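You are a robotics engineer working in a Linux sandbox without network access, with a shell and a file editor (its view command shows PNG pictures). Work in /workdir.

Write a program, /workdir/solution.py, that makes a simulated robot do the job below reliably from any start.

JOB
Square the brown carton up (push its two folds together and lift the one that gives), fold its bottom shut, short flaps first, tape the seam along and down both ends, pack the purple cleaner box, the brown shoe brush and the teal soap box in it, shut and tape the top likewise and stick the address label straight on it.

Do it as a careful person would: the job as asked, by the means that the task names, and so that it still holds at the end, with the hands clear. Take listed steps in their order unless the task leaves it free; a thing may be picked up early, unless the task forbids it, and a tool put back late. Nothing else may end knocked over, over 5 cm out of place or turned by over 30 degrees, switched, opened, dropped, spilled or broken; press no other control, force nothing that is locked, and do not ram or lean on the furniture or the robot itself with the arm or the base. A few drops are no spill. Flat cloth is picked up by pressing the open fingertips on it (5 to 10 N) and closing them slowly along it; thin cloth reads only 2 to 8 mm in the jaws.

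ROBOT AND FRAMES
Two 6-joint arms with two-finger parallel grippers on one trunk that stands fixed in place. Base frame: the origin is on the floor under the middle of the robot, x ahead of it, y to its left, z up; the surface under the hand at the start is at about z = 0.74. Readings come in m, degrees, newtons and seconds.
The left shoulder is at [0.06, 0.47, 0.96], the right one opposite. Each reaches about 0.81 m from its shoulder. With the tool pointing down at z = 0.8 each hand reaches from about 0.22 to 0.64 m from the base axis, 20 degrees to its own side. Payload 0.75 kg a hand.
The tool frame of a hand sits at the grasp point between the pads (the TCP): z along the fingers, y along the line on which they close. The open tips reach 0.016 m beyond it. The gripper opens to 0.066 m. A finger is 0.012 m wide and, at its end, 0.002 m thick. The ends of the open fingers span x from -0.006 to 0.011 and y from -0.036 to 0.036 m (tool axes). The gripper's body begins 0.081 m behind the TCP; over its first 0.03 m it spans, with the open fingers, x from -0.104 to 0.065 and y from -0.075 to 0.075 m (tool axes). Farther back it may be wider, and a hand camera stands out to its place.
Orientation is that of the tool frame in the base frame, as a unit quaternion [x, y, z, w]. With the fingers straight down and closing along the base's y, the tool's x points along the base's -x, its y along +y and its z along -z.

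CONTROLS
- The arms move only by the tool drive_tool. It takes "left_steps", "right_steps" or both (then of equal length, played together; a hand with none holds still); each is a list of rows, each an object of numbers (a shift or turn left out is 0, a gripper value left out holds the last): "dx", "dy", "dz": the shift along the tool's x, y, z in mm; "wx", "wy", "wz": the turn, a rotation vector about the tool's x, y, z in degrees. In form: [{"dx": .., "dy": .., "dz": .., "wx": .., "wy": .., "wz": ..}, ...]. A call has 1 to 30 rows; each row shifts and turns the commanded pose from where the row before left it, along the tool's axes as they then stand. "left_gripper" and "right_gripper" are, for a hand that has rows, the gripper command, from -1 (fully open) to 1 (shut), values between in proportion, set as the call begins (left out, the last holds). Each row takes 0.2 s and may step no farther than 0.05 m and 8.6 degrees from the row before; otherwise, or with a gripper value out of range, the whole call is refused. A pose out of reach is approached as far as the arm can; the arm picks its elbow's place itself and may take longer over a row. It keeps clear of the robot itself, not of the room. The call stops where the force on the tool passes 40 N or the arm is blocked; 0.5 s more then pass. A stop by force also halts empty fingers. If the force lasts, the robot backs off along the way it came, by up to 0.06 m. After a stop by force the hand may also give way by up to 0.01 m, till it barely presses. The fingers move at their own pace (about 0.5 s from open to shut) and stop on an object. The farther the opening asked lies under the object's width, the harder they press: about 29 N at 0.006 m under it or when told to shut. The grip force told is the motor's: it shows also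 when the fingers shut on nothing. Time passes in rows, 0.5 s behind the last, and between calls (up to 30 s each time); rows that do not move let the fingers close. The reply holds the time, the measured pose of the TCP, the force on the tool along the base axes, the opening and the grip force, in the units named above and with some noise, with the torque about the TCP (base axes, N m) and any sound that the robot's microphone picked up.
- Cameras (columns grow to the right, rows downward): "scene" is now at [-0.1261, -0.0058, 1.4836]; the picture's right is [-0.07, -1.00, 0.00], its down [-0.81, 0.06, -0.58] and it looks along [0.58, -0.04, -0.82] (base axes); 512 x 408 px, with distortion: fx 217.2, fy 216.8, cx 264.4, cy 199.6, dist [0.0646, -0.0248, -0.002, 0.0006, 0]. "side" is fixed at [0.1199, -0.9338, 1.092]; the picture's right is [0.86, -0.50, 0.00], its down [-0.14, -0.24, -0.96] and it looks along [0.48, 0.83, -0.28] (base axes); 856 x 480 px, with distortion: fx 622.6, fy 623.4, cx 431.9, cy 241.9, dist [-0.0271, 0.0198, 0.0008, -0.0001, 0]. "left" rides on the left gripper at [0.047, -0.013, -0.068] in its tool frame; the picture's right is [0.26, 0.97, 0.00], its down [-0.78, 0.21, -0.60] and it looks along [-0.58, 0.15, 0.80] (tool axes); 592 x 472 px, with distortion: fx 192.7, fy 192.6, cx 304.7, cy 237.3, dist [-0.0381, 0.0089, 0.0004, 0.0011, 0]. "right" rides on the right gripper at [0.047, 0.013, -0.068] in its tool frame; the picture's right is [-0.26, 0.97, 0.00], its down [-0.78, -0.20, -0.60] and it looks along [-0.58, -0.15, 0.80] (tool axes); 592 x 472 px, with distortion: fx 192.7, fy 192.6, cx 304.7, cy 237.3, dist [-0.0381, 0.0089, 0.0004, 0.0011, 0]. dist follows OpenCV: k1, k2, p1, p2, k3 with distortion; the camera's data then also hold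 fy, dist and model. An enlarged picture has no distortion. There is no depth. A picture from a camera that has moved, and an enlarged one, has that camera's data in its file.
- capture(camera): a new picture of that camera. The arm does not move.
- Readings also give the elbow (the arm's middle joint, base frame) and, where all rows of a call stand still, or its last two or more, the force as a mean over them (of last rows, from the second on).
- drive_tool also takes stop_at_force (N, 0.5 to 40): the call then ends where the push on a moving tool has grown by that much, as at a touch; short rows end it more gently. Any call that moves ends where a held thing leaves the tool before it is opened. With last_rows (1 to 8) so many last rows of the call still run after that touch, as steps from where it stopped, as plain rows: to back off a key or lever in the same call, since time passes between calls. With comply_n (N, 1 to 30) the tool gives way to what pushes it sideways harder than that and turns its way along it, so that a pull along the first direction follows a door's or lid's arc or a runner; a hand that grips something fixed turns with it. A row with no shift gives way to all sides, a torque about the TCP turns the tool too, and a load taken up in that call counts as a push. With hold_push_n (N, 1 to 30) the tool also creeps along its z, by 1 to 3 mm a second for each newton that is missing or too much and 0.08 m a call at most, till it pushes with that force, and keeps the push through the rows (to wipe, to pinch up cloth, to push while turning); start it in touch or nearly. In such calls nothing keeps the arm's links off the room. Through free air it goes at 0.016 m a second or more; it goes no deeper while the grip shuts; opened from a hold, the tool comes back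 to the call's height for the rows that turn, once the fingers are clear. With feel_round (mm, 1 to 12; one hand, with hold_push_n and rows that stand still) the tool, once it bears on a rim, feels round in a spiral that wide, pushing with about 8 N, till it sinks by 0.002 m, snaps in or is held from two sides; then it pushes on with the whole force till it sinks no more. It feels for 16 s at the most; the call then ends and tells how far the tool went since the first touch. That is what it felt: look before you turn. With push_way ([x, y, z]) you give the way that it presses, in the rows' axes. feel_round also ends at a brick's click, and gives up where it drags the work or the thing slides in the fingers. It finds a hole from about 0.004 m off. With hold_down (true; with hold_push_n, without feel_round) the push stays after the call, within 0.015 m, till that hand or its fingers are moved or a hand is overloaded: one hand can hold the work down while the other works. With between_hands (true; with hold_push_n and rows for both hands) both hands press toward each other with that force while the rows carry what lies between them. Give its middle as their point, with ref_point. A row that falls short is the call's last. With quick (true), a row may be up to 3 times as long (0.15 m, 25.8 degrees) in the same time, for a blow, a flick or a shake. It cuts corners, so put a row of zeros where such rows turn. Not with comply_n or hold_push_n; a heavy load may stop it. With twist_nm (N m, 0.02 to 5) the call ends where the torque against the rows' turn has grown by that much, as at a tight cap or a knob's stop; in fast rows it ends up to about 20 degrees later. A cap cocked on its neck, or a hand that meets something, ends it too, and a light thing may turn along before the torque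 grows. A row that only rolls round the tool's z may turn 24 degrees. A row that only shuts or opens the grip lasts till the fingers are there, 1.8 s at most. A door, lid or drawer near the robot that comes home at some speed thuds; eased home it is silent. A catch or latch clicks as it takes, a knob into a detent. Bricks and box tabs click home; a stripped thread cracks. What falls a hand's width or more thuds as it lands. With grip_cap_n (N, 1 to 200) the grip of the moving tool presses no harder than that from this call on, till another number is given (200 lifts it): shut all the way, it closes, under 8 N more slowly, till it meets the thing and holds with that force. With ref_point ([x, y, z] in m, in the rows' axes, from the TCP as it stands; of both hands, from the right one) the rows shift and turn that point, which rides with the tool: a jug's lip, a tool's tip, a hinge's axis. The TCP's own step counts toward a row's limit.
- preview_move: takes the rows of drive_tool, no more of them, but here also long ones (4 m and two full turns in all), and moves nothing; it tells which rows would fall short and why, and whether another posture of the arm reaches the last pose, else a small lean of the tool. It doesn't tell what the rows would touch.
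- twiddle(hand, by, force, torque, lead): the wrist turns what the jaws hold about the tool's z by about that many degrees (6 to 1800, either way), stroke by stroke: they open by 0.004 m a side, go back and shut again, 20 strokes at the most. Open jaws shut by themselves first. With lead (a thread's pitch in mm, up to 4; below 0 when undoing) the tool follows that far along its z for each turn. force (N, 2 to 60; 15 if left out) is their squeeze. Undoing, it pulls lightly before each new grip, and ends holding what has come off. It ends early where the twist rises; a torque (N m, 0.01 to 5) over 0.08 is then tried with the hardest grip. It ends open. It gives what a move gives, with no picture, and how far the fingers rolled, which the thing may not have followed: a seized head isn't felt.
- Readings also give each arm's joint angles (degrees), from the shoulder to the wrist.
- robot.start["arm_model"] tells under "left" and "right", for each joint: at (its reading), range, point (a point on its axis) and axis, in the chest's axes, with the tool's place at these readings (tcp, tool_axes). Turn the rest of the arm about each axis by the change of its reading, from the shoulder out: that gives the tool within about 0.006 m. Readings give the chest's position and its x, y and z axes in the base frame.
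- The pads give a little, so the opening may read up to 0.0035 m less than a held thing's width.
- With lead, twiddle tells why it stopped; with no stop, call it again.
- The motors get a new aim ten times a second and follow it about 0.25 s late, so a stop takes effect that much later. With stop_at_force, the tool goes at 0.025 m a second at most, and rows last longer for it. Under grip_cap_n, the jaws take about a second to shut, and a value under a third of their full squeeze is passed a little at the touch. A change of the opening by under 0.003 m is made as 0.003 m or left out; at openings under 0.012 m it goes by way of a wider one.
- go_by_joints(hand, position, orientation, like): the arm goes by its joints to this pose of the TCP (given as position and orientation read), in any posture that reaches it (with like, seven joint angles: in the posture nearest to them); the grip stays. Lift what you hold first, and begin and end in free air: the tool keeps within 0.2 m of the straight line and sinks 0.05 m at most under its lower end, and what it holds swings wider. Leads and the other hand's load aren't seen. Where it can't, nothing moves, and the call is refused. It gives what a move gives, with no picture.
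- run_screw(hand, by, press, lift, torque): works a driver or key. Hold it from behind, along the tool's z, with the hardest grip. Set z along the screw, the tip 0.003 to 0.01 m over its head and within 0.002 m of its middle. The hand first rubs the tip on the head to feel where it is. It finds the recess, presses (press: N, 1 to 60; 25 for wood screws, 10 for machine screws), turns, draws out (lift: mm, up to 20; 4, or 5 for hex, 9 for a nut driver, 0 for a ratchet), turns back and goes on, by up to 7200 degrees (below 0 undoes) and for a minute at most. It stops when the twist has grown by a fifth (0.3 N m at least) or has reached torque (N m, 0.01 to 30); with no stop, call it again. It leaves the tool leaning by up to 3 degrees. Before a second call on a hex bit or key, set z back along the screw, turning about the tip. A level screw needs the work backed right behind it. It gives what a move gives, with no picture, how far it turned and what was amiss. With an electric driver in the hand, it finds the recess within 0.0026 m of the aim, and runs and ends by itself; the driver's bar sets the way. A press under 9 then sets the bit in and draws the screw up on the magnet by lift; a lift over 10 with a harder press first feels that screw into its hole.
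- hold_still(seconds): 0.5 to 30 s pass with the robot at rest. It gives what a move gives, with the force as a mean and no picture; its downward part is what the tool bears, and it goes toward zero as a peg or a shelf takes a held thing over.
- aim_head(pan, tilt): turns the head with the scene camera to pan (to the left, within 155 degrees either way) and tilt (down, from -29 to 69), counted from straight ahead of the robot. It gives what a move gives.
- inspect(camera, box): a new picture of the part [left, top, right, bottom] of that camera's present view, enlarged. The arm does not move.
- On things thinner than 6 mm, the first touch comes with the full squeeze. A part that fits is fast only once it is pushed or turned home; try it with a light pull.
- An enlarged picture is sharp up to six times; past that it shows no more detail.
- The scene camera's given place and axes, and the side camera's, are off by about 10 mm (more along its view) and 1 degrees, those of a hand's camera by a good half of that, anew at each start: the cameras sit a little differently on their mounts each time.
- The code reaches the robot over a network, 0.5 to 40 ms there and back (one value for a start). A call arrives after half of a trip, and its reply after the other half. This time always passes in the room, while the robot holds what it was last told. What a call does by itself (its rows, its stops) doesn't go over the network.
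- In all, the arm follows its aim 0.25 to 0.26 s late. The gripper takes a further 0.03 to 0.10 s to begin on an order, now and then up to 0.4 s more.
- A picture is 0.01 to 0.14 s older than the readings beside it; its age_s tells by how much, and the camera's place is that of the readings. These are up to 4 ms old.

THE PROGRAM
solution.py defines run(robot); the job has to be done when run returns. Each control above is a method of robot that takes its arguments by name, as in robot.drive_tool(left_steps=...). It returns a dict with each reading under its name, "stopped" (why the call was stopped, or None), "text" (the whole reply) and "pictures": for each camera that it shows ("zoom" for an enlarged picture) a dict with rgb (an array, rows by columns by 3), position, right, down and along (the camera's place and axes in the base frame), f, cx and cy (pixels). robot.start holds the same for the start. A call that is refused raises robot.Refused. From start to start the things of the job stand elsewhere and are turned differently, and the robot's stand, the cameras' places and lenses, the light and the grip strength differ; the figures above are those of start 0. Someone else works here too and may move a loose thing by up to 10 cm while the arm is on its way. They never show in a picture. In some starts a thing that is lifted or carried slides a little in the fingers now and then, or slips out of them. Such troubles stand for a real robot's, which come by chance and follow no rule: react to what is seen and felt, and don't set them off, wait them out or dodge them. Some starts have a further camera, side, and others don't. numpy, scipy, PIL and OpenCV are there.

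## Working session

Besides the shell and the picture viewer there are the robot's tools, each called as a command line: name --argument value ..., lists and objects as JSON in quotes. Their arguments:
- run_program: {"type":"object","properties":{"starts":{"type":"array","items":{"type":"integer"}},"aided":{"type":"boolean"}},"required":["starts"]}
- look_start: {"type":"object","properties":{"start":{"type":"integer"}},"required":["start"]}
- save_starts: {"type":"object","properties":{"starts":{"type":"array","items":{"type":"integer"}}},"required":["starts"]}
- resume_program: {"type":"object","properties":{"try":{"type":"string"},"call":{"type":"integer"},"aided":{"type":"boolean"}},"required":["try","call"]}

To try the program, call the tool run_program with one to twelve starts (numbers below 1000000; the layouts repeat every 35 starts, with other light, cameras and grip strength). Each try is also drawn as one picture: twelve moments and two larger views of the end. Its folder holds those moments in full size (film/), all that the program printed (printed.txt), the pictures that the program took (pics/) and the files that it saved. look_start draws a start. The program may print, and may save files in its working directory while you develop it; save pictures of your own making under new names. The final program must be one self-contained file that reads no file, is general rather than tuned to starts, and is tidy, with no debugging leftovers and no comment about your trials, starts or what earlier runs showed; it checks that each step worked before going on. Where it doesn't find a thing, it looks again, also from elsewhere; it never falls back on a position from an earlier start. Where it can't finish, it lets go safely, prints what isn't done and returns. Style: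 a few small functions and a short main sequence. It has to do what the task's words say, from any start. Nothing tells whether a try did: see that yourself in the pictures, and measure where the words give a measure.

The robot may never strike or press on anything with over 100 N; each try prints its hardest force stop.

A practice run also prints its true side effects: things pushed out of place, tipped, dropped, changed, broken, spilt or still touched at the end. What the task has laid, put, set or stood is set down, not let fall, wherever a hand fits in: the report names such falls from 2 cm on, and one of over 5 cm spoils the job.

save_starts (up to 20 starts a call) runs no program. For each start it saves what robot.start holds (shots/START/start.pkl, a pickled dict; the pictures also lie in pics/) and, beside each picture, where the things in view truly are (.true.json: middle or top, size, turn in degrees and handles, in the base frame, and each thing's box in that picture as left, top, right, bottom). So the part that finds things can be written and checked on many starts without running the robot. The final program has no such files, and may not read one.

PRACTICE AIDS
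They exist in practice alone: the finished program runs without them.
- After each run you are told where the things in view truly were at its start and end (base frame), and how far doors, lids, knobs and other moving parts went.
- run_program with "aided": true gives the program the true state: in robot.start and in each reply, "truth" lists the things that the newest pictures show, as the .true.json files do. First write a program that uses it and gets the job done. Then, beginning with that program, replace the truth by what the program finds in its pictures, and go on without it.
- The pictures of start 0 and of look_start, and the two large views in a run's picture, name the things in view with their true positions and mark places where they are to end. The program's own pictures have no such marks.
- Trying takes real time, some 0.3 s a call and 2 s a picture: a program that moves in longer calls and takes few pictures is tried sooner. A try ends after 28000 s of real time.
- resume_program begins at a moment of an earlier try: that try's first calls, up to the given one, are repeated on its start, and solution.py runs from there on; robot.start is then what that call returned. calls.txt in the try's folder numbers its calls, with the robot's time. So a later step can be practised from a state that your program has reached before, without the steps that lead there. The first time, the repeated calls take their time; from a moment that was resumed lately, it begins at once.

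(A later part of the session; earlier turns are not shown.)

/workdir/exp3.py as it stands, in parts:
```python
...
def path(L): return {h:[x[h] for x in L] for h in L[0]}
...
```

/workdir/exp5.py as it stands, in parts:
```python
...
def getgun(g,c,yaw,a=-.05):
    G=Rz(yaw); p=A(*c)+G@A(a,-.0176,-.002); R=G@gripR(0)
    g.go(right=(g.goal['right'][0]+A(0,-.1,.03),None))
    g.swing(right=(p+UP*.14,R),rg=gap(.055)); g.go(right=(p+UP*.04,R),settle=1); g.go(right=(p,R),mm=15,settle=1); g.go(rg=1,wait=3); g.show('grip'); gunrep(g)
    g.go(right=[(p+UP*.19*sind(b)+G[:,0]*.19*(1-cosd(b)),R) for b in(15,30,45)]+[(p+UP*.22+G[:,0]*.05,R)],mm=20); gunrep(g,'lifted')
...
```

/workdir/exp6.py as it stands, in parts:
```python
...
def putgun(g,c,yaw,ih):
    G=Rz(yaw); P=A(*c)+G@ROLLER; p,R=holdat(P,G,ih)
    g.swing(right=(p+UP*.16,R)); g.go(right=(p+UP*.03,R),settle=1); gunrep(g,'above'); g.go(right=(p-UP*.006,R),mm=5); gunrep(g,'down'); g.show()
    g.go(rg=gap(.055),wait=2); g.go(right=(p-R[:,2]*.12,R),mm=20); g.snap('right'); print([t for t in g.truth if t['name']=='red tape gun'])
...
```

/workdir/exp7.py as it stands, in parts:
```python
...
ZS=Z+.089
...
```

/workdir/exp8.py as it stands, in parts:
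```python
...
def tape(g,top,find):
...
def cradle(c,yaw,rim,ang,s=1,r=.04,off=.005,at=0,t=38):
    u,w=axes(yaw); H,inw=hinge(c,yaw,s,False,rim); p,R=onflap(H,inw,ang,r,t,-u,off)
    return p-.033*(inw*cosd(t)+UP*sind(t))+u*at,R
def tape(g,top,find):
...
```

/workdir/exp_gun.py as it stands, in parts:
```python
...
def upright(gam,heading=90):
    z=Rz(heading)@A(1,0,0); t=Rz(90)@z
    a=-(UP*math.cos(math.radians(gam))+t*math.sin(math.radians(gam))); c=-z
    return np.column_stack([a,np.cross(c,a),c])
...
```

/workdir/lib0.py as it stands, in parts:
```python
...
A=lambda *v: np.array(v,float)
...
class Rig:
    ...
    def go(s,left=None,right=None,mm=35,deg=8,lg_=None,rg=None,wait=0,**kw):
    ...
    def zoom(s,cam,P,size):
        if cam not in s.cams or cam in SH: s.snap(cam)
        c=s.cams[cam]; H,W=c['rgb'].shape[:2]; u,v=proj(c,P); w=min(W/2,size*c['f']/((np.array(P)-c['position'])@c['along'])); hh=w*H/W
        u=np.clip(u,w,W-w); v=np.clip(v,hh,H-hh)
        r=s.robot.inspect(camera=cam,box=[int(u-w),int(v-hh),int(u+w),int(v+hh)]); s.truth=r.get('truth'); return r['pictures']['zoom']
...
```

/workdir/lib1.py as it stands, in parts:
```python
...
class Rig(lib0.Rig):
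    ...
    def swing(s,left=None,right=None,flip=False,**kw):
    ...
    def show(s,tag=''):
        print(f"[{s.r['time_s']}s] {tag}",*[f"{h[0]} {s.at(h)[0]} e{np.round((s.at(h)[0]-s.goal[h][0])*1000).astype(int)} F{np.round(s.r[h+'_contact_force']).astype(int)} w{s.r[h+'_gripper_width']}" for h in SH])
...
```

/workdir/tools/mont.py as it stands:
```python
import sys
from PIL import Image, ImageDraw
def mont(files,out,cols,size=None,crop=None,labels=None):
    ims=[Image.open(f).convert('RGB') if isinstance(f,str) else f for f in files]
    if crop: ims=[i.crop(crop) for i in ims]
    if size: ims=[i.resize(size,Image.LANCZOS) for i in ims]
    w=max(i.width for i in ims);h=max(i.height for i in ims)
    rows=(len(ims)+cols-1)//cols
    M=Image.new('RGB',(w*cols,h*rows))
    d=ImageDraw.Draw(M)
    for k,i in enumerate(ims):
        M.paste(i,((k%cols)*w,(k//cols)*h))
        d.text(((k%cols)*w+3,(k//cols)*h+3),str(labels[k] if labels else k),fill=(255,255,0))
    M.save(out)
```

```bash
cd /workdir; for f in exp5 exp6 exp7 exp8; do echo "#### $f"; cat $f.py; done
```

```text
#### exp5
from exp4 import *
from exp_gun import ROLLER,inhand
def gunR(gam,t):
    a=-(UP*cosd(gam)+t*sind(gam)); c=np.cross(UP,t); return np.column_stack([a,np.cross(c,a),c])
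def gripR(beta): return frame(A(sind(beta),0,-cosd(beta)),y=A(0,-1,0))
def inhand(g):
    t={t['name']:t for t in g.truth}['red tape gun']; p,R=g.at('right')
    c=R.T@(A(*t['centre'])-p); d=unit(c-R.T@(A(*t['handles'][0])-p))
    cc=unit(np.cross(d,A(0,-1,0))); Gt=np.column_stack([d,np.cross(cc,d),cc])@Rz(-math.degrees(math.atan2(.0176,.093)))
    return c+Gt@ROLLER,Gt
def gunrep(g,tag=''):
    g.snap('right'); ih=inhand(g); p,R=g.at('right'); G=R@ih[1]
    print('   ',tag,'roller',p+R@ih[0],'a',G[:,0],'c',G[:,2],'| in tool',ih[0],'beta %.1f skew %.1f'%(math.degrees(math.atan2(ih[1][2,0],ih[1][0,0])),math.degrees(math.asin(ih[1][1,0]))))
    for t in g.truth:
        if 'tape' in t['name'] and t['name']!='red tape gun': print(t)
    return ih
def getgun(g,c,yaw,a=-.05):
    G=Rz(yaw); p=A(*c)+G@A(a,-.0176,-.002); R=G@gripR(0)
    g.go(right=(g.goal['right'][0]+A(0,-.1,.03),None))
    g.swing(right=(p+UP*.14,R),rg=gap(.055)); g.go(right=(p+UP*.04,R),settle=1); g.go(right=(p,R),mm=15,settle=1); g.go(rg=1,wait=3); g.show('grip'); gunrep(g)
    g.go(right=[(p+UP*.19*sind(b)+G[:,0]*.19*(1-cosd(b)),R) for b in(15,30,45)]+[(p+UP*.22+G[:,0]*.05,R)],mm=20); gunrep(g,'lifted')
def holdat(P,G,ih): R=G@ih[1].T; return (P-R@ih[0],R)
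def straddle(c,yaw,top,at=-.02,tilt=45):
    u,w=axes(yaw); return tip(A(c[0],c[1],top)+u*at,frame(u*sind(tilt)-UP*cosd(tilt),y=w))
if __name__=='__main__':
    c=A(.374,-.087,.911); u,w=axes(-23.7)
    Gt=gripR(41).T; ih=(Gt@(ROLLER-A(-.05,-.0176,0)),Gt)
    for P,gam in((c+.16*u+UP*.05,0),(c+.126*u-UP*.06,0),(c+.126*u+UP*.012,0),(c+UP*.012,30),(c-.126*u+UP*.012,55),(c-.126*u-UP*.06,55),(c-.126*u-UP*.06,15)):
        print(gam,[ik('right',*holdat(P,gunR(gam,-u),ih),f) for f in(0,1)])
    print(ik('left',*straddle(c,-23.7,.911)),ik('left',*straddle(c,-23.7,.98)))
    G=Rz(-7); p=A(.424,-.369,.769)+G@A(-.05,-.0176,-.004); R=G@gripR(41)
    print([ik('right',p+UP*z,R,1) for z in(0,.16)])
def steady(c,yaw,top,at,tilt=40):
    u,w=axes(yaw); return tip(A(c[0],c[1],top)+u*at,frame(-w*sind(tilt)-UP*cosd(tilt),x=w))
def steady(c,yaw,top,at,tilt=45,az=-80):
    u,w=axes(yaw); d=axes(az)[0]; return tip(A(c[0],c[1],top)+u*at,frame(d*sind(tilt)-UP*cosd(tilt),x=-d))
#### exp6
from exp5 import *
def putgun(g,c,yaw,ih):
    G=Rz(yaw); P=A(*c)+G@ROLLER; p,R=holdat(P,G,ih)
    g.swing(right=(p+UP*.16,R)); g.go(right=(p+UP*.03,R),settle=1); gunrep(g,'above'); g.go(right=(p-UP*.006,R),mm=5); gunrep(g,'down'); g.show()
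    g.go(rg=gap(.055),wait=2); g.go(right=(p-R[:,2]*.12,R),mm=20); g.snap('right'); print([t for t in g.truth if t['name']=='red tape gun'])
def spit(c,yaw,phi,half,lean=24,v=.012):
    """both hands on the long walls; phi = turn of the box about its cross axis (0 bottom-up, 180 upright)"""
    u,w=axes(yaw); T=rv(w*phi); uu,n=T@u,T@UP; t=lean*cosd(phi)
    return {h:tip(c+s*w*half-n*v,frame(-s*w*cosd(t)-n*sind(t),x=n)) for h,s in(('left',1),('right',-1))}
if __name__=='__main__':
    for sg in(1,-1):
      for h in SH:
        q=None; print(sg,h)
        for k in np.linspace(0,1,7):
            P=spit(A(.39,-.099+.06*k,.861+.07*sind(180*k)-.07*k),-30+10*k,sg*180*k,.079)[h]
            q=[ik(h,*P,f) for f in(0,1)] if q is None else [near(h,*P,x) for x in q]; print(np.round(q[0]),np.round(q[1]))
def spit(c,yaw,phi,half,lean=24,v=.008,off=15):
    u,w=axes(yaw); n=rv(-w*(phi-off))@UP; m=rv(-w*phi)@UP; t=np.interp(phi,[0,90,180],[lean,0,-lean])
    return {h:tip(c+s*w*half-m*v,frame(-s*w*cosd(t)-n*sind(t),x=n)) for h,s in(('left',1),('right',-1))}
def flip(g,c,yaw,to,yaw2,pre=.012):
    half=.079+.003
    g.swing(**spit(c+UP*.1,yaw,0,half+.03),lg_=-1,rg=-1); g.go(**spit(c,yaw,0,half+.02),settle=1); where(g,'pre')
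    g.go(**spit(c,yaw,0,half-pre),mm=5); g.show('squeezed'); where(g,'squeezed')
    end=A(*to,Z+.048); L=[]
    for k in np.linspace(0,1,13):
        m=min(1,k*2.5); p=c+(end-c)*m; p[2]=Z+np.interp(k,[0,.15,.35,.55,.8,1],[.145,.185,.185,.16,.15,.09])
        L.append(spit(p,yaw+(yaw2-yaw)*m,180*k,half-pre))
    for i,j in((0,1),(1,5),(5,9),(9,13)): g.go(**path(L[i:j]),mm=20); g.show(j); where(g,j)
    g.go(**spit(end+UP*.012,yaw2,180,half-pre),mm=15); g.go(**spit(end-UP*.002,yaw2,180,half-pre),mm=4); g.show('down'); where(g,'down')
    g.go(**path([spit(end,yaw2,180,half+.02),spit(end+UP*.14,yaw2,180,half+.05)]),mm=20); where(g,'free')
def flip2(g,c,yaw,to,yaw2,F=12):
    half=.079+.003; kw=dict(between_hands=True,hold_push_n=F)
    g.go(**spit(c,yaw,0,half),mm=8); g.show('touch')
    g.go(**spit(c,yaw,0,half),wait=10,**kw); g.show('squeezed'); print(g.r['text']); where(g,'squeezed')
    end=A(*to,Z+.048); L=[]
    for k in np.linspace(0,1,13):
        m=min(1,k*2.5); p=c+(end-c)*m; p[2]=Z+np.interp(k,[0,.15,.35,.55,.8,1],[.145,.185,.185,.16,.15,.09])
        L.append(spit(p,yaw+(yaw2-yaw)*m,180*k,half))
    for i,j in((0,1),(1,5),(5,9),(9,13)):
        g.go(**path(L[i:j]),mm=20,**kw); g.show(j); cc,M,th=where(g,j)
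        if cc[2]<.868 and j<6: return
    g.go(**spit(end+UP*.012,yaw2,180,half),mm=15,**kw); g.go(**spit(end-UP*.002,yaw2,180,half),mm=4,**kw); g.show('down'); where(g,'down')
    g.go(**path([spit(end,yaw2,180,half+.04),spit(end+UP*.14,yaw2,180,half+.06)]),mm=20); where(g,'free')
def spit(c,yaw,phi,half,lean=11,v=.012,off=15):
    u,w=axes(yaw); n=rv(-w*(phi-off))@UP; m=rv(-w*phi)@UP; t=lean*n[2]
    return {h:tip(c+s*w*half-m*v,frame(-s*w*cosd(t)-n*sind(t),x=n)) for h,s in(('left',1),('right',-1))}
def flip(g,c,yaw,to,yaw2,pre=.014):
    half=.080
    g.swing(**spit(c+UP*.1,yaw,0,half+.03),lg_=-1,rg=-1); g.go(**spit(c,yaw,0,half+.02),settle=1); where(g,'pre')
    g.go(**spit(c,yaw,0,half-pre),mm=6); g.show('squeezed'); where(g,'squeezed')
    end=A(*to,Z+.048); L=[]
    for k in np.linspace(0,1,13):
        m=min(1,k*2.5); p=c+(end-c)*m; p[2]=Z+np.interp(k,[0,.15,.35,.55,.8,1],[.145,.185,.185,.16,.15,.09])
        L.append(spit(p,yaw+(yaw2-yaw)*m,180*k,half-pre))
    for i,j in((0,1),(1,5),(5,9),(9,13)): g.go(**path(L[i:j]),mm=20); g.show(j); where(g,j)
    g.go(**spit(end+UP*.012,yaw2,180,half-pre),mm=15); g.go(**spit(end-UP*.002,yaw2,180,half-pre),mm=4); g.show('down'); where(g,'down')
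    g.go(**path([spit(end,yaw2,180,half+.02),spit(end+UP*.14,yaw2,180,half+.05)]),mm=20); where(g,'free')
#### exp7
from exp6 import *
def upright(g,tag=''):
    c,M,th=where(g,tag,A(.38,0,.82),.3); y=math.degrees(math.atan2(M[1,0],M[0,0])); return c,(y+90)%180-90
def spread(c,yaw,ang,up=0,inn=0):
    u,w=axes(yaw); P={}
    for h,s in(('left',1),('right',-1)):
        H,inw=hinge(c,yaw,s,False,Z+.093); p,R=onflap(H,inw,ang,.05,20,inw,np.interp(ang,[-50,0],[-.006,-.028])); P[h]=(p+UP*up+inw*inn-s*u*.02,R)
    return P
def splay(g,to=-95):
    c,yaw=upright(g,'start')
    g.swing(**spread(c,yaw,0,.06,.008),lg_=1,rg=1); g.go(**spread(c,yaw,0,0,.008),settle=1); upright(g,'pre')
    g.go(**path([spread(c,yaw,a) for a in np.linspace(0,to,8)]),mm=15); g.show(); upright(g,'out')
    g.r=g.robot.hold_still(seconds=3); g.go(**path([spread(c,yaw,-60),spread(c,yaw,-50,.1)])); upright(g,'off')
    g.go(right=(A(.35,-.28,1.0),None))
def pack(g,name,at,sx,shift,lean):
    T=truth(g); t=T[name]; c,yaw=upright(g,name); u,w=axes(yaw)
    a=axes((t['yaw']+90)%180-90)[0]; top=Z+t['size'][2]; p=A(*t['centre'][:2],max(top-.006,Z+.022))-a*shift; R=frame(-UP,x=-a*sx); op=gap(t['size'][1]+.016)
    g.swing(left=(p+UP*.12,R),lg_=op); g.go(left=(p+UP*.04,R),settle=1); g.go(left=(p,R),mm=15,settle=1); g.go(lg_=1,wait=3); g.show('grip')
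    g.go(left=(p+UP*.19,R)); R2=rv(-u*lean)@frame(-UP,x=-u*sx); q=A(*c[:2],p[2]+.011+.02*sind(lean))+u*(at[0]-shift)+w*at[1]; e=q-u*(at[0]-shift+sx*.022)
    g.swing(left=(e+UP*.17,R2)); g.go(left=(e+UP*.05,R2),settle=1,mm=25); upright(g,'in'); g.go(left=(q+UP*.03,R2),mm=10); g.go(left=(q,R2),mm=5,settle=1); g.show('down'); upright(g,'down'); print(g.T.get(name))
    g.go(lg_=gap(t['size'][1]+.006),wait=2); g.go(left=[(q-R2[:,2]*.05,R2),(q-R2[:,2]*.17,R2)],mm=25); upright(g,'out'); print(g.T.get(name))
def within(h,p,R,lim=.585):
    for i in range(30):
        d=p-R[:,2]*.2-SH[h]
        if np.linalg.norm(d)<=lim: break
        R=rv(unit(np.cross(R[:,2],d))*1.5)@R
    return p,R
ZS=Z+.089
def topshorts(c,yaw,a,up=0,out=0):
    u,w=axes(yaw); off=np.interp(a,[60,115],[.005,-.002])
    P={'left':onflap(*hinge(c,yaw,-1,True,ZS),a,.052,np.interp(a,[0,90],[35,28]),w,off,lean=20),'right':onflap(*hinge(c,yaw,1,True,ZS),a,.052,0,-w,off+np.interp(a,[0,60],[.008,0]),lean=20)}
    return {h:(p+UP*up+s*u*out,R) for (h,(p,R)),s in zip(P.items(),(-1,1))}
def both(c,yaw,dz,tilt=28,lean=12):
    u,w=axes(yaw); R=rv(u*lean)@frame(u*sind(tilt)-UP*cosd(tilt),x=-w); j=R[:,1]*np.sign(R[:,1]@u)
    return tip(A(c[0],c[1],ZS+.002+dz)+u*.055-w*.025-j*.033,R)
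def fold_top(g):
    c,yaw=upright(g,'start'); S=lambda a,**k:topshorts(c,yaw,a,**k)
    g.swing(**S(-15,up=.06,out=.02),lg_=1,rg=1); g.go(**S(-15),settle=1); upright(g,'pre')
    g.go(**path([S(a) for a in np.linspace(0,115,7)]),mm=15); g.show('in'); upright(g,'in'); g.r=g.robot.hold_still(seconds=6)
    g.go(**path([S(90),S(80,up=.05)]),mm=30); c,yaw=upright(g,'off'); u,w=axes(yaw)
    L=lambda a,**k:longs(c,yaw,ZS+.004,(a,a),**k)
    g.swing(left=L(-55,r=.17)['left']); g.swing(right=both(c,yaw,.07),rg=-1); g.go(left=L(-72,r=.11)['left'],right=both(c,yaw,.04),settle=1); upright(g,'pre')
    g.go(right=both(c,yaw,-.006),mm=8); g.show(); upright(g,'wedged')
    g.go(left=[L(a)['left'] for a in(-60,-40,-20,0)],mm=20); upright(g,'0')
    g.go(left=[L(a)['left'] for a in(20,40,55)],mm=12); g.show(); upright(g,'55')
    p,R=both(c,yaw,0); g.go(right=[(p-R[:,2]*.06-w*.01,R),(p-R[:,2]*.13-w*.05,R)],mm=25); upright(g,'out')
    g.swing(right=L(-45,r=.17)['right'],rg=1); g.go(right=L(-72,r=.11)['right'])
    g.go(right=[L(a)['right'] for a in(-60,-40,-20,0,20,40,55)],mm=20); upright(g,'both')
    g.go(**path([L(75),L(90),L(108)]),mm=10); g.r=g.robot.hold_still(seconds=8); g.show(); upright(g,'held')
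    g.go(**path([L(70),L(30,r=.09)])); upright(g,'off')
#### exp8
from exp7 import *
def gunnow(g):
    g.snap('right'); return inhand(g)
def tape(g,top,find):
    c,yaw=find(g,'start'); u,w=axes(yaw); c[2]=top; ih=gunrep(g)
    H=lambda a,z,gam:holdat(c+u*a+UP*z,gunR(gam,-u),ih)
    S=lambda at,z,side=0:within('left',*steady(c+w*side,yaw,top+z,at))
    def see(t):
        i=gunnow(g); p,R=g.at('right'); r=p+R@i[0]-c; G=R@i[1]
        print('  ',t,g.r['time_s'],g.r['right_gripper_width'],'roller u %.3f w %.3f z %.3f gam %.0f beta %.0f skew %.1f'%(r@u,r@w,r[2],math.degrees(math.atan2(G[:,0]@u,-G[2,0])),math.degrees(math.atan2(i[1][2,0],i[1][0,0])),math.degrees(math.asin(i[1][1,0]))),i[0]); return i
    g.go(left=(A(.35,.25,1.0),None)); g.swing(right=H(.045,.12,0)); ih=see('above'); g.go(right=H(.045,.075,0),settle=1)
    g.go(right=H(.045,-.01,0),mm=8); see('shut'); g.go(right=H(-.005,-.01,0),mm=8); see('tack'); g.go(right=H(0,.15,0),mm=25); ih=see('cut')
    c,yaw=find(g,'tacked'); u,w=axes(yaw); c[2]=top
    g.go(right=[H(.165,.08,-8),H(.155,-.04,-8)],settle=1)
    g.swing(left=S(-.05,.05),lg_=-1); g.go(left=S(-.05,-.02),mm=8)
    g.go(right=H(.091,-.04,-8),mm=6); see('wall')
    g.go(right=H(.091,-.008,-8),mm=6); see('rim')
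    g.go(right=[H(.116,.002,-6),H(.116,.026,-3),H(.098,.026,0),H(.098,-.008,0),H(.07,-.008,0)],mm=5); see('top')
    g.go(left=[S(-.05,.02),S(-.05,.06,.12)])
    g.go(right=H(-.1,-.008,0),mm=8); see('end')
    g.swing(right=H(-.105,.02,65)); ih=see('leant')
    g.go(left=[S(.02,.06,.1),S(.02,.05)]); g.go(left=S(.02,-.022),mm=8)
    g.go(right=[H(-.135,.016,68),H(-.14,-.01,68)],mm=8); see('over')
    g.go(right=H(-.098,-.006,70),mm=6); see('deep')
    g.go(right=H(-.098,-.015,70),mm=6); see('down')
    g.go(right=[H(-.15,-.015,70)],mm=12); g.go(left=[S(.02,.04),S(.02,.07,.15)]); see('off')
    g.swing(right=H(-.2,.06,30)); g.go(right=H(-.2,.13,20),mm=20); return see('away')
def cradle(c,yaw,rim,ang,s=1,r=.04,off=.005,at=0,t=38):
    u,w=axes(yaw); H,inw=hinge(c,yaw,s,False,rim); p,R=onflap(H,inw,ang,r,t,-u,off)
    return p-.033*(inw*cosd(t)+UP*sind(t))+u*at,R
def tape(g,top,find):
    c,yaw=find(g,'start'); u,w=axes(yaw); c[2]=top; ih=gunrep(g)
    H=lambda a,z,gam,s=0:holdat(c+u*a+UP*z+w*s,gunR(gam,-u),ih)
    def see(t):
        i=gunnow(g); p,R=g.at('right'); r=p+R@i[0]-c; G=R@i[1]
        print('  ',t,g.r['time_s'],g.r['right_gripper_width'],'roller u %.3f w %.3f z %.3f gam %.0f beta %.0f skew %.1f'%(r@u,r@w,r[2],math.degrees(math.atan2(G[:,0]@u,-G[2,0])),math.degrees(math.atan2(i[1][2,0],i[1][0,0])),math.degrees(math.asin(i[1][1,0]))),i[0]); return i
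    g.swing(right=H(.045,.12,0,-.015)); ih=see('above'); g.go(right=H(.045,.075,0,-.015),settle=1)
    g.go(right=H(.045,-.01,0,-.012),mm=8); see('shut'); g.go(right=H(-.005,-.01,0),mm=8); see('tack'); g.go(right=H(0,.15,0),mm=25); ih=see('cut')
    c,yaw=find(g,'tacked'); u,w=axes(yaw); c[2]=top
    g.go(right=[H(.165,.08,-8),H(.155,-.035,-8)],settle=1)
    g.go(right=H(.093,-.035,-8),mm=6); see('wall')
    g.go(right=H(.093,-.008,-8),mm=6); see('rim'); find(g)
    g.go(right=[H(.116,.002,-6),H(.116,.026,-3),H(.098,.026,0),H(.098,-.008,0),H(.07,-.008,0)],mm=6); see('top')
    g.go(right=H(-.1,-.008,0),mm=8); see('end'); g.go(right=H(-.1,.035,0),mm=15)
    g.swing(right=H(-.115,.035,68)); ih=see('leant'); c,yaw=find(g); u,w=axes(yaw); c[2]=top
    g.go(right=[H(-.14,.02,68),H(-.14,-.01,68)],mm=8); see('over')
    g.go(right=H(-.098,-.006,70),mm=6); see('deep'); find(g)
    g.go(right=[H(-.15,-.006,70)],mm=12); see('off')
    g.swing(right=H(-.2,.06,30)); g.go(right=H(-.2,.13,20),mm=20); return see('away')
```

```bash
cd /workdir; cat exp_gun.py; cat > solution.py <<'EOF'
import sys
sys.path.insert(0,'/workdir')
from exp8 import *
@guard
def run(robot):
    g=Rig(robot); c,yaw=upright(g,'start'); K=lambda a,**k:cradle(c,yaw,ZS+.004,a,**k)
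    g.go(left=K(10,r=.07),right=(A(.35,-.25,1.0),None),lg_=-1); g.go(left=[K(30),K(50),K(70),K(90),K(90,off=-.012)],mm=12); g.show(); upright(g,'held')
    getgun(g,(.431,-.360,.769),-1); ih=tape(g,.835,upright); p,R=g.goal['left']; g.go(left=[(p-R[:,2]*.1,R)]); putgun(g,(.424,-.369,.769),-7,ih)
    c,yaw=upright(g,'end'); g.zoom('scene',c,.17)
EOF
```

```text
from lib0 import *
ROLLER=A(.1415,-.0505,0); GRIP=A(-.05,-.0176,-.004)
def upright(gam,heading=90):
    z=Rz(heading)@A(1,0,0); t=Rz(90)@z
    a=-(UP*math.cos(math.radians(gam))+t*math.sin(math.radians(gam))); c=-z
    return np.column_stack([a,np.cross(c,a),c])
def hand(P,G,RG=DOWN,grip=GRIP): return (P+G@(grip-ROLLER),G@RG)
def gunstate(g,tag):
    T={t['name']:t for t in g.truth}
    p,R=g.at('right')
    if 'red tape gun' in T:
        t=T['red tape gun']; c=A(*t['centre']); h=A(*t['handles'][0])
        print('   gun',tag,'centre in tool',np.round(R.T@(c-p)*1000),'handle in tool',np.round(R.T@(h-p)*1000),t['centre'],t['yaw'],t['tilt'],t['size'])
    for n,t in T.items():
        if 'tape' in n and n!='red tape gun': print(t)
def look(g,t,cam='side'):
    g.show(t); g.snap('right'); gunstate(g,t)
def inhand(g):
    t={t['name']:t for t in g.truth}['red tape gun']; p,R=g.at('right')
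    c=R.T@(A(*t['centre'])-p); d=unit(c-R.T@(A(*t['handles'][0])-p))
    cc=unit(np.cross(d,A(0,1,0))); Gt=np.column_stack([d,np.cross(cc,d),cc])@Rz(-math.degrees(math.atan2(.0176,.093)))
    return c+Gt@ROLLER,Gt
def holdat(P,G,ih): R=G@ih[1].T; return (P-R@ih[0],R)
def report(g,tag):
    ih=inhand(g); p,R=g.at('right'); G=R@ih[1]
    print('   ',tag,'roller',p+R@ih[0],'a',G[:,0],'c',G[:,2],'| in tool',ih[0],'beta %.1f skew %.1f'%(math.degrees(math.atan2(ih[1][2,0],-ih[1][0,0])),math.degrees(math.asin(ih[1][1,0]))))
    for t in g.truth:
        if 'tape' in t['name'] and t['name']!='red tape gun': print(t)
    return ih
```

resume_program --try "060_start5" --call 425 --aided true

```text
start 5: the program ran to its end; ended at 618 s after 66 calls; force stops 0; side effects: none; picture: runs/064_start5/film.png
truly, at the start (base frame, m): brown carton middle [0.474, -0.001, 0.742], turned -88.0 degrees; purple cleaner box middle [0.288, 0.168, 0.761], turned -93.0 degrees; brown carton inside top [0.434, -0.002, 0.818], turned -88.0 degrees; brown shoe brush middle [0.436, 0.203, 0.756], turned -80.0 degrees; teal soap box middle [0.297, 0.042, 0.754], turned -168.0 degrees; address label middle [0.595, 0.175, 0.815], turned -94.0 degrees; brown carton front bottom flap middle [0.39, -0.003, 0.742], turned to 0.0 degrees (shut 90.0, open 0.0); brown carton back bottom flap middle [0.394, -0.153, 0.751], turned to 0.0 degrees (shut 90.0, open 0.0); brown carton left bottom flap middle [0.393, 0.032, 0.748], turned to 0.0 degrees (shut 90.0, open 0.0); brown carton left wall middle [0.473, 0.034, 0.748], turned to 2.0 degrees (shut 90.0, open 0.0); brown carton back wall middle [0.478, -0.151, 0.751], turned to 178.0 degrees (shut 90.0, open 0.0);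 label feeder middle [0.633, 0.172, 0.777], turned -94.0 degrees; brown carton left top flap middle [0.553, 0.036, 0.748], turned to 0.0 degrees (shut 90.0, open 0.0); brown carton front top flap middle [0.557, 0.001, 0.742], turned to 0.0 degrees (shut 90.0, open 0.0); brown carton back top flap middle [0.561, -0.149, 0.751], turned to 0.0 degrees (shut 90.0, open 0.0); folded teal t-shirt middle [0.428, 0.513, 0.771], turned -89.0 degrees
truly, at the end (base frame, m): brown carton middle [0.323, -0.091, 0.787], turned 156.0 degrees; purple cleaner box middle [0.313, -0.056, 0.768], turned 153.0 degrees; brown carton inside top [0.354, -0.021, 0.748], turned 156.0 degrees; brown shoe brush middle [0.319, 0.013, 0.764], turned -24.0 degrees; teal soap box middle [0.413, -0.038, 0.761], turned 157.0 degrees; address label middle [0.595, 0.175, 0.815], turned -94.0 degrees; brown carton back top flap middle [0.372, 0.014, 0.833], turned to 90.3 degrees (shut 90.0, open 0.0); brown carton back wall middle [0.387, 0.048, 0.787], turned to 89.1 degrees (shut 90.0, open 0.0); brown carton left top flap middle [0.423, -0.05, 0.829], turned to 90.0 degrees (shut 90.0, open 0.0); brown carton right top flap middle [0.287, 0.008, 0.829], turned to 90.0 degrees (shut 90.0, open 0.0); brown carton front top flap middle [0.338, -0.056, 0.833], turned to 90.3 degrees (shut 90.0, open 0.0); red tape gun middle [0.432, -0.361, 0.769], turned 4.0 degrees; brown carton back bottom flap middle [0.372, 0.014, 0.742], turned to 90.0 degrees (shut 90.0, open 0.0); brown carton left wall middle [0.457, -0.066, 0.787], turned to 90.9 degrees (shut 90.0, open 0.0); brown carton right wall middle [0.253, 0.024, 0.787], turned to 90.9 degrees (shut 90.0, open 0.0); yellow knob middle [0.313,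 -0.582, 0.75], turned 90.0 degrees
truly, parts that move: brown carton front bottom flap turns from 90 (shut) to 0 (open) degrees: 0 at the start, 0 to 90.1 on the way, 90 at the end; brown carton back bottom flap turns from 90 (shut) to 0 (open) degrees: 0 at the start, 0 to 90.1 on the way, 90 at the end; brown carton left bottom flap turns from 90 (shut) to 0 (open) degrees: 0 at the start, 0 to 89.8 on the way, 89.7 at the end; brown carton left wall turns from 90 (shut) to 0 (open) degrees: 2 at the start, 2 to 90.9 on the way, 90.9 at the end; brown carton back wall turns from 90 (shut) to 0 (open) degrees: 178 at the start, 89.1 to 178 on the way, 89.1 at the end; brown carton left top flap turns from 90 (shut) to 0 (open) degrees: 0 at the start, 0 to 90.3 on the way, 90 at the end; brown carton front top flap turns from 90 (shut) to 0 (open) degrees: 0 at the start, 0 to 90.4 on the way, 90.3 at the end; brown carton back top flap turns from 90 (shut) to 0 (open) degrees: 0 at the start, 0 to 90.3 on the way, 90.3 at the end
.172 0.055 0.089]
   ! ['heard: rip']
   tack 565.6 0.0217 roller u -0.005 w 0.001 z 0.011 gam -1 beta 27 skew 5.0 [0.173 0.053 0.09 ]
   ! ['heard: snap']
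   cut 567.6 0.0217 roller u 0.013 w -0.004 z 0.141 gam 1 beta 30 skew 3.6 [0.179 0.044 0.099]
[567.6s] tacked c [ 0.353 -0.03   0.787] u [-0.9    0.435 -0.   ] v [-0.  0.  1.] th 90.9 | bb90 bt90 fb90 ft90 lb90 lt90 rt90
   ! ['heard: rip']
   wall 573.5 0.0227 roller u 0.124 w 0.001 z -0.038 gam -0 beta 30 skew -1.0 [0.177 0.033 0.104]
   ! ['heard: rip']
   rim 575.3 0.0227 roller u 0.125 w 0.002 z -0.015 gam 0 beta 31 skew -1.8 [0.177 0.03  0.107]
[575.3s]  c [ 0.353 -0.03   0.787] u [-0.9    0.435 -0.   ] v [-0.  0.  1.] th 90.9 | bb90 bt90 fb90 ft90 lb90 lt90 rt90
   ! ['heard: rip, rip']
   top 581.1 0.0217 roller u 0.063 w 0.006 z 0.012 gam -1 beta 29 skew 4.5 [0.178 0.052 0.097]
   ! ['heard: rip, rip, rip']
   end 586.3 0.0217 roller u -0.107 w -0.001 z 0.012 gam -2 beta 28 skew 3.7 [0.184 0.043 0.094]
   ! ['heard: snap']
   leant 591.0 0.0245 roller u -0.145 w -0.024 z 0.003 gam 55 beta 24 skew 13.8 [0.174 0.073 0.077]
[591.0s]  c [ 0.355 -0.031  0.787] u [-0.908  0.418 -0.   ] v [-0.001 -0.     1.   ] th 90.9 | bb90 bt90 fb90 ft90 lb90 lt90 rt90
   over 593.5 0.0245 roller u -0.145 w -0.006 z -0.021 gam 65 beta 24 skew 14.4 [0.174 0.076 0.076]
   ! ['heard: rip']
   deep 595.6 0.0252 roller u -0.126 w -0.002 z -0.027 gam 63 beta 24 skew 16.5 [0.171 0.082 0.074]
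[595.6s]  c [ 0.355 -0.031  0.787] u [-0.908  0.418 -0.   ] v [-0.001 -0.     1.   ] th 90.9 | bb90 bt90 fb90 ft90 lb90 lt90 rt90
   off 597.5 0.0252 roller u -0.158 w -0.009 z -0.023 gam 65 beta 24 skew 16.7 [0.171 0.083 0.073]
   ! ['heard: snap']
   away 601.2 0.0248 roller u -0.208 w -0.008 z 0.125 gam 18 beta 23 skew 14.2 [0.177 0.073 0.074]
    above roller [ 0.564 -0.41   0.769] a [ 0.987  0.058 -0.147] c [0.146 0.024 0.989] | in tool [0.172 0.051 0.104] beta 31.5 skew 4.1
    down roller [ 0.577 -0.402  0.774] a [0.997 0.068 0.031] c [-0.031 -0.008  1.   ] | in tool [0.194 0.049 0.075] beta 22.1 skew 4.0
[613.7s]  l [0.411 0.091 0.901] e[ 2 -2  9] F[ 2 -3 -4] w0.0658 r [ 0.364 -0.382  0.764] e[5 6 3] F[-11  -6  11] w0.0217
[{'name': 'red tape gun', 'centre': [0.432, -0.361, 0.769], 'size': [0.307, 0.125, 0.058], 'yaw': 4.0, 'tilt': 0, 'foot_top_z': [0.74, 0.798], 'handles': [[0.34, -0.385, 0.769]]}]
[617.5s] end c [ 0.355 -0.021  0.787] u [-0.915  0.403 -0.001] v [-0.001 -0.     1.   ] th 90.9 | bb90 bt90 ft90 lb90 lt90 rt90
```

```bash
cd /workdir; python tools/v.py 64 zoom - 3 0.7; ls runs/064_start5/pics | tail -5; cat tools/v.py
```

```text
10 /workdir/runs/064_start5
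560_right.png
561_zoom.json
561_zoom.png
562_zoom.json
562_zoom.png
"""v.py RUN [kind] [idx list] [cols] [scale] -> view/m1.png"""
import sys,glob; sys.path.insert(0,'/workdir/tools')
from mont import mont
from PIL import Image
run=sorted(glob.glob("/workdir/runs/*"))[-1] if sys.argv[1]=="last" else sorted(glob.glob(f"/workdir/runs/{int(sys.argv[1]):03d}_*"))[0] if sys.argv[1].isdigit() else sys.argv[1]
kind=sys.argv[2] if len(sys.argv)>2 else 'zoom'
f=sorted(glob.glob(f'{run}/film/*.png')) if kind=='film' else sorted(glob.glob(f'{run}/pics/*{kind}.png')) if not kind.startswith('/') else sorted(glob.glob(f'{run}{kind}'))
idx=eval(sys.argv[3]) if len(sys.argv)>3 and sys.argv[3]!='-' else range(len(f))
f=[f[i] for i in idx if -len(f)<=i<len(f)]
cols=int(sys.argv[4]) if len(sys.argv)>4 else 3
sc=float(sys.argv[5]) if len(sys.argv)>5 else .7
ims=[Image.open(x).convert('RGB') for x in f]; ims=[i.resize((int(i.width*sc),int(i.height*sc)),Image.LANCZOS) for i in ims]
mont(ims,'/workdir/view/m1.png',cols,labels=[x.split('/')[-1][:-4] for x in f]); print(len(f),run)
```

View /workdir/view/m1.png

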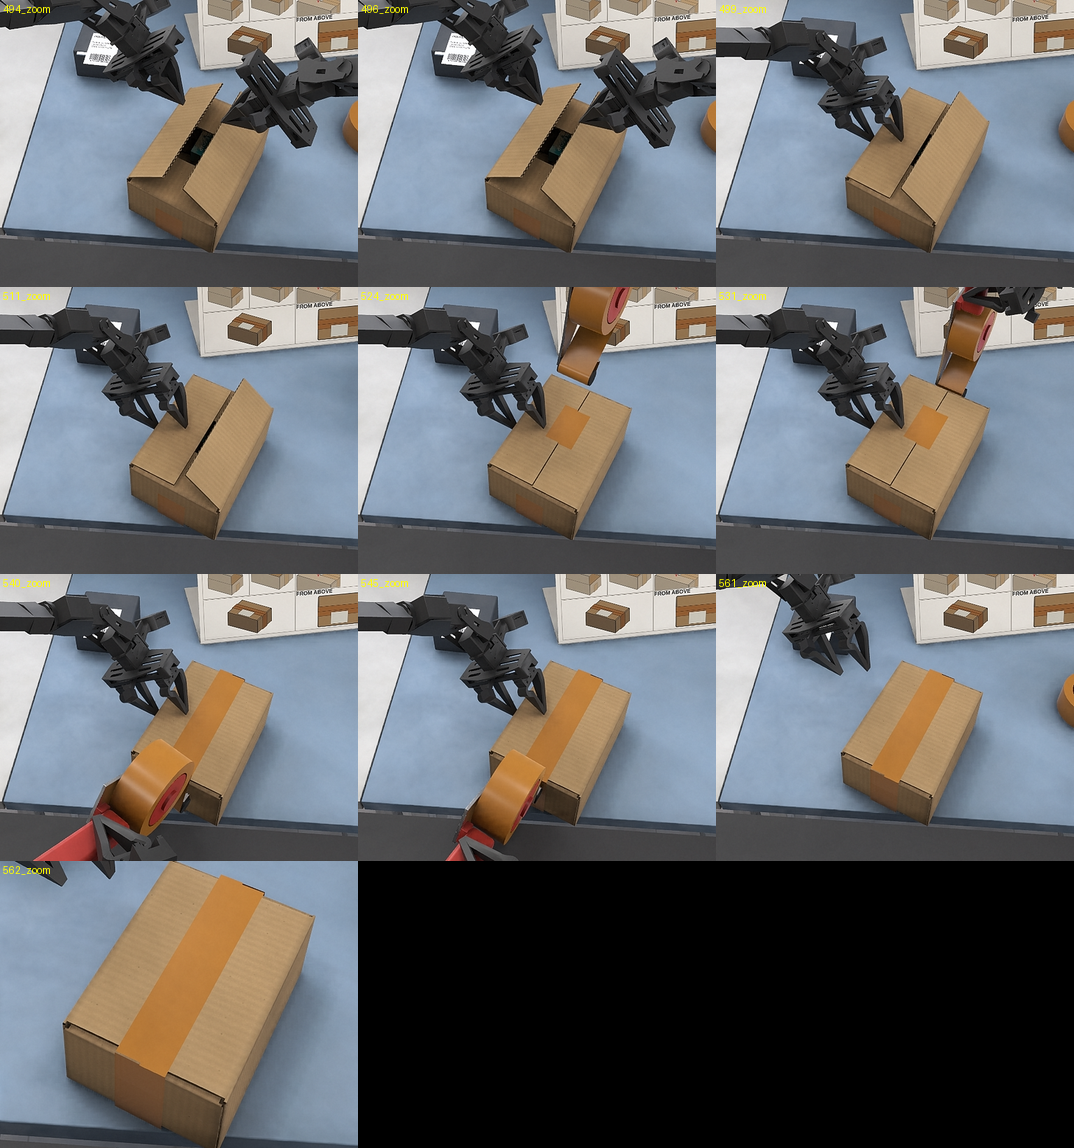

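```bash
cd /workdir
tail -3 runs/064_start5/calls.txt | cut -c1-200; cat > solution.py <<'EOF'
import sys
sys.path.insert(0,'/workdir')
from exp8 import *
@guard
def run(robot):
    g=Rig(robot); L=A(.58,.175,.815)
    g.go(left=(A(.33,.3,1.0),None)); g.zoom('scene',L,.1); print([t for t in g.truth if 'label' in t['name']])
    for frm in (A(.45,.30,.93),A(.50,.36,.86),A(.42,.2,.9)):
        g.swing(left=eye('left',L,frm)); g.zoom('left',L,.1)
    g.zoom('scene',A(.7,-.1,.85),.25)
EOF
```

```text
489 617.5 s capture
490 617.6 s inspect
491 617.6 s inspect
```

resume_program --try "064_start5" --call 491 --aided true

```text
start 5: the program ran to its end; ended at 619 s after 13 calls; force stops 2, the hardest at 40 N; side effects: none; picture: runs/065_start5/film.png
truly, at the start (base frame, m): brown carton middle [0.474, -0.001, 0.742], turned -88.0 degrees; purple cleaner box middle [0.288, 0.168, 0.761], turned -93.0 degrees; brown carton inside top [0.434, -0.002, 0.818], turned -88.0 degrees; brown shoe brush middle [0.436, 0.203, 0.756], turned -80.0 degrees; teal soap box middle [0.297, 0.042, 0.754], turned -168.0 degrees; address label middle [0.595, 0.175, 0.815], turned -94.0 degrees; brown carton front bottom flap middle [0.39, -0.003, 0.742], turned to 0.0 degrees (shut 90.0, open 0.0); brown carton back bottom flap middle [0.394, -0.153, 0.751], turned to 0.0 degrees (shut 90.0, open 0.0); brown carton left bottom flap middle [0.393, 0.032, 0.748], turned to 0.0 degrees (shut 90.0, open 0.0); brown carton left wall middle [0.473, 0.034, 0.748], turned to 2.0 degrees (shut 90.0, open 0.0); brown carton back wall middle [0.478, -0.151, 0.751], turned to 178.0 degrees (shut 90.0, open 0.0); label feeder middle [0.633, 0.172, 0.777], turned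 -94.0 degrees; brown carton left top flap middle [0.553, 0.036, 0.748], turned to 0.0 degrees (shut 90.0, open 0.0); brown carton front top flap middle [0.557, 0.001, 0.742], turned to 0.0 degrees (shut 90.0, open 0.0); brown carton back top flap middle [0.561, -0.149, 0.751], turned to 0.0 degrees (shut 90.0, open 0.0); folded teal t-shirt middle [0.428, 0.513, 0.771], turned -89.0 degrees
truly, at the end (base frame, m): brown carton middle [0.316, -0.06, 0.787], turned 166.0 degrees; brown shoe brush middle [0.296, 0.04, 0.764], turned -16.0 degrees; teal soap box middle [0.397, 0.005, 0.761], turned 166.0 degrees; address label middle [0.595, 0.175, 0.815], turned -94.0 degrees; brown carton left wall middle [0.444, -0.012, 0.787], turned to 90.9 degrees (shut 90.0, open 0.0); brown carton left top flap middle [0.407, -0.002, 0.831], turned to 87.9 degrees (shut 90.0, open 0.0); brown carton left bottom flap middle [0.407, -0.002, 0.745], turned to 89.7 degrees (shut 90.0, open 0.0); label feeder middle [0.633, 0.172, 0.777], turned -94.0 degrees; brown carton back wall middle [0.355, 0.089, 0.787], turned to 89.1 degrees (shut 90.0, open 0.0); brown carton back top flap middle [0.348, 0.059, 0.856], turned to 52.6 degrees (shut 90.0, open 0.0); brown carton front bottom flap middle [0.325, -0.023, 0.742], turned to 90.0 degrees (shut 90.0, open 0.0); brown carton front top flap middle [0.323, -0.031, 0.857], turned to 51.9 degrees (shut 90.0, open 0.0); brown carton back bottom flap middle [0.346, 0.052, 0.742], turned to 90.0 degrees (shut 90.0, open 0.0); red tape gun middle [0.425, -0.384, 0.769], turned -3.0 degrees; brown carton right top flap middle [0.264, 0.032, 0.831], turned to 87.9 degrees (shut 90.0, open 0.0); carton leaflet middle [0.758, -0.212, 0.873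], turned -78.0 degrees
truly, parts that move: brown carton front bottom flap turns from 90 (shut) to 0 (open) degrees: 0 at the start, 0 to 90.1 on the way, 90 at the end; brown carton back bottom flap turns from 90 (shut) to 0 (open) degrees: 0 at the start, 0 to 90.1 on the way, 90 at the end; brown carton left bottom flap turns from 90 (shut) to 0 (open) degrees: 0 at the start, 0 to 89.8 on the way, 89.7 at the end; brown carton left wall turns from 90 (shut) to 0 (open) degrees: 2 at the start, 2 to 90.9 on the way, 90.9 at the end; brown carton back wall turns from 90 (shut) to 0 (open) degrees: 178 at the start, 89.1 to 178 on the way, 89.1 at the end; brown carton left top flap turns from 90 (shut) to 0 (open) degrees: 0 at the start, 0 to 90 on the way, 87.9 at the end; brown carton front top flap turns from 90 (shut) to 0 (open) degrees: 0 at the start, 0 to 52.3 on the way, 51.9 at the end; brown carton back top flap turns from 90 (shut) to 0 (open) degrees: 0 at the start, 0 to 90.3 on the way, 52.6 at the end
[{'name': 'address label', 'centre': [0.595, 0.175, 0.815], 'size': [0.06, 0.09, 0.0], 'yaw': -94.0, 'tilt': 0, 'foot_top_z': [0.814, 0.816]}]
```

```bash
cd /workdir; cat runs/065_start5/printed.txt | cut -c1-300; python tools/v.py 65 zoom - 3 0.8
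```

```text
[{'name': 'address label', 'centre': [0.595, 0.175, 0.815], 'size': [0.06, 0.09, 0.0], 'yaw': -94.0, 'tilt': 0, 'foot_top_z': [0.814, 0.816]}]
6 /workdir/runs/065_start5
```

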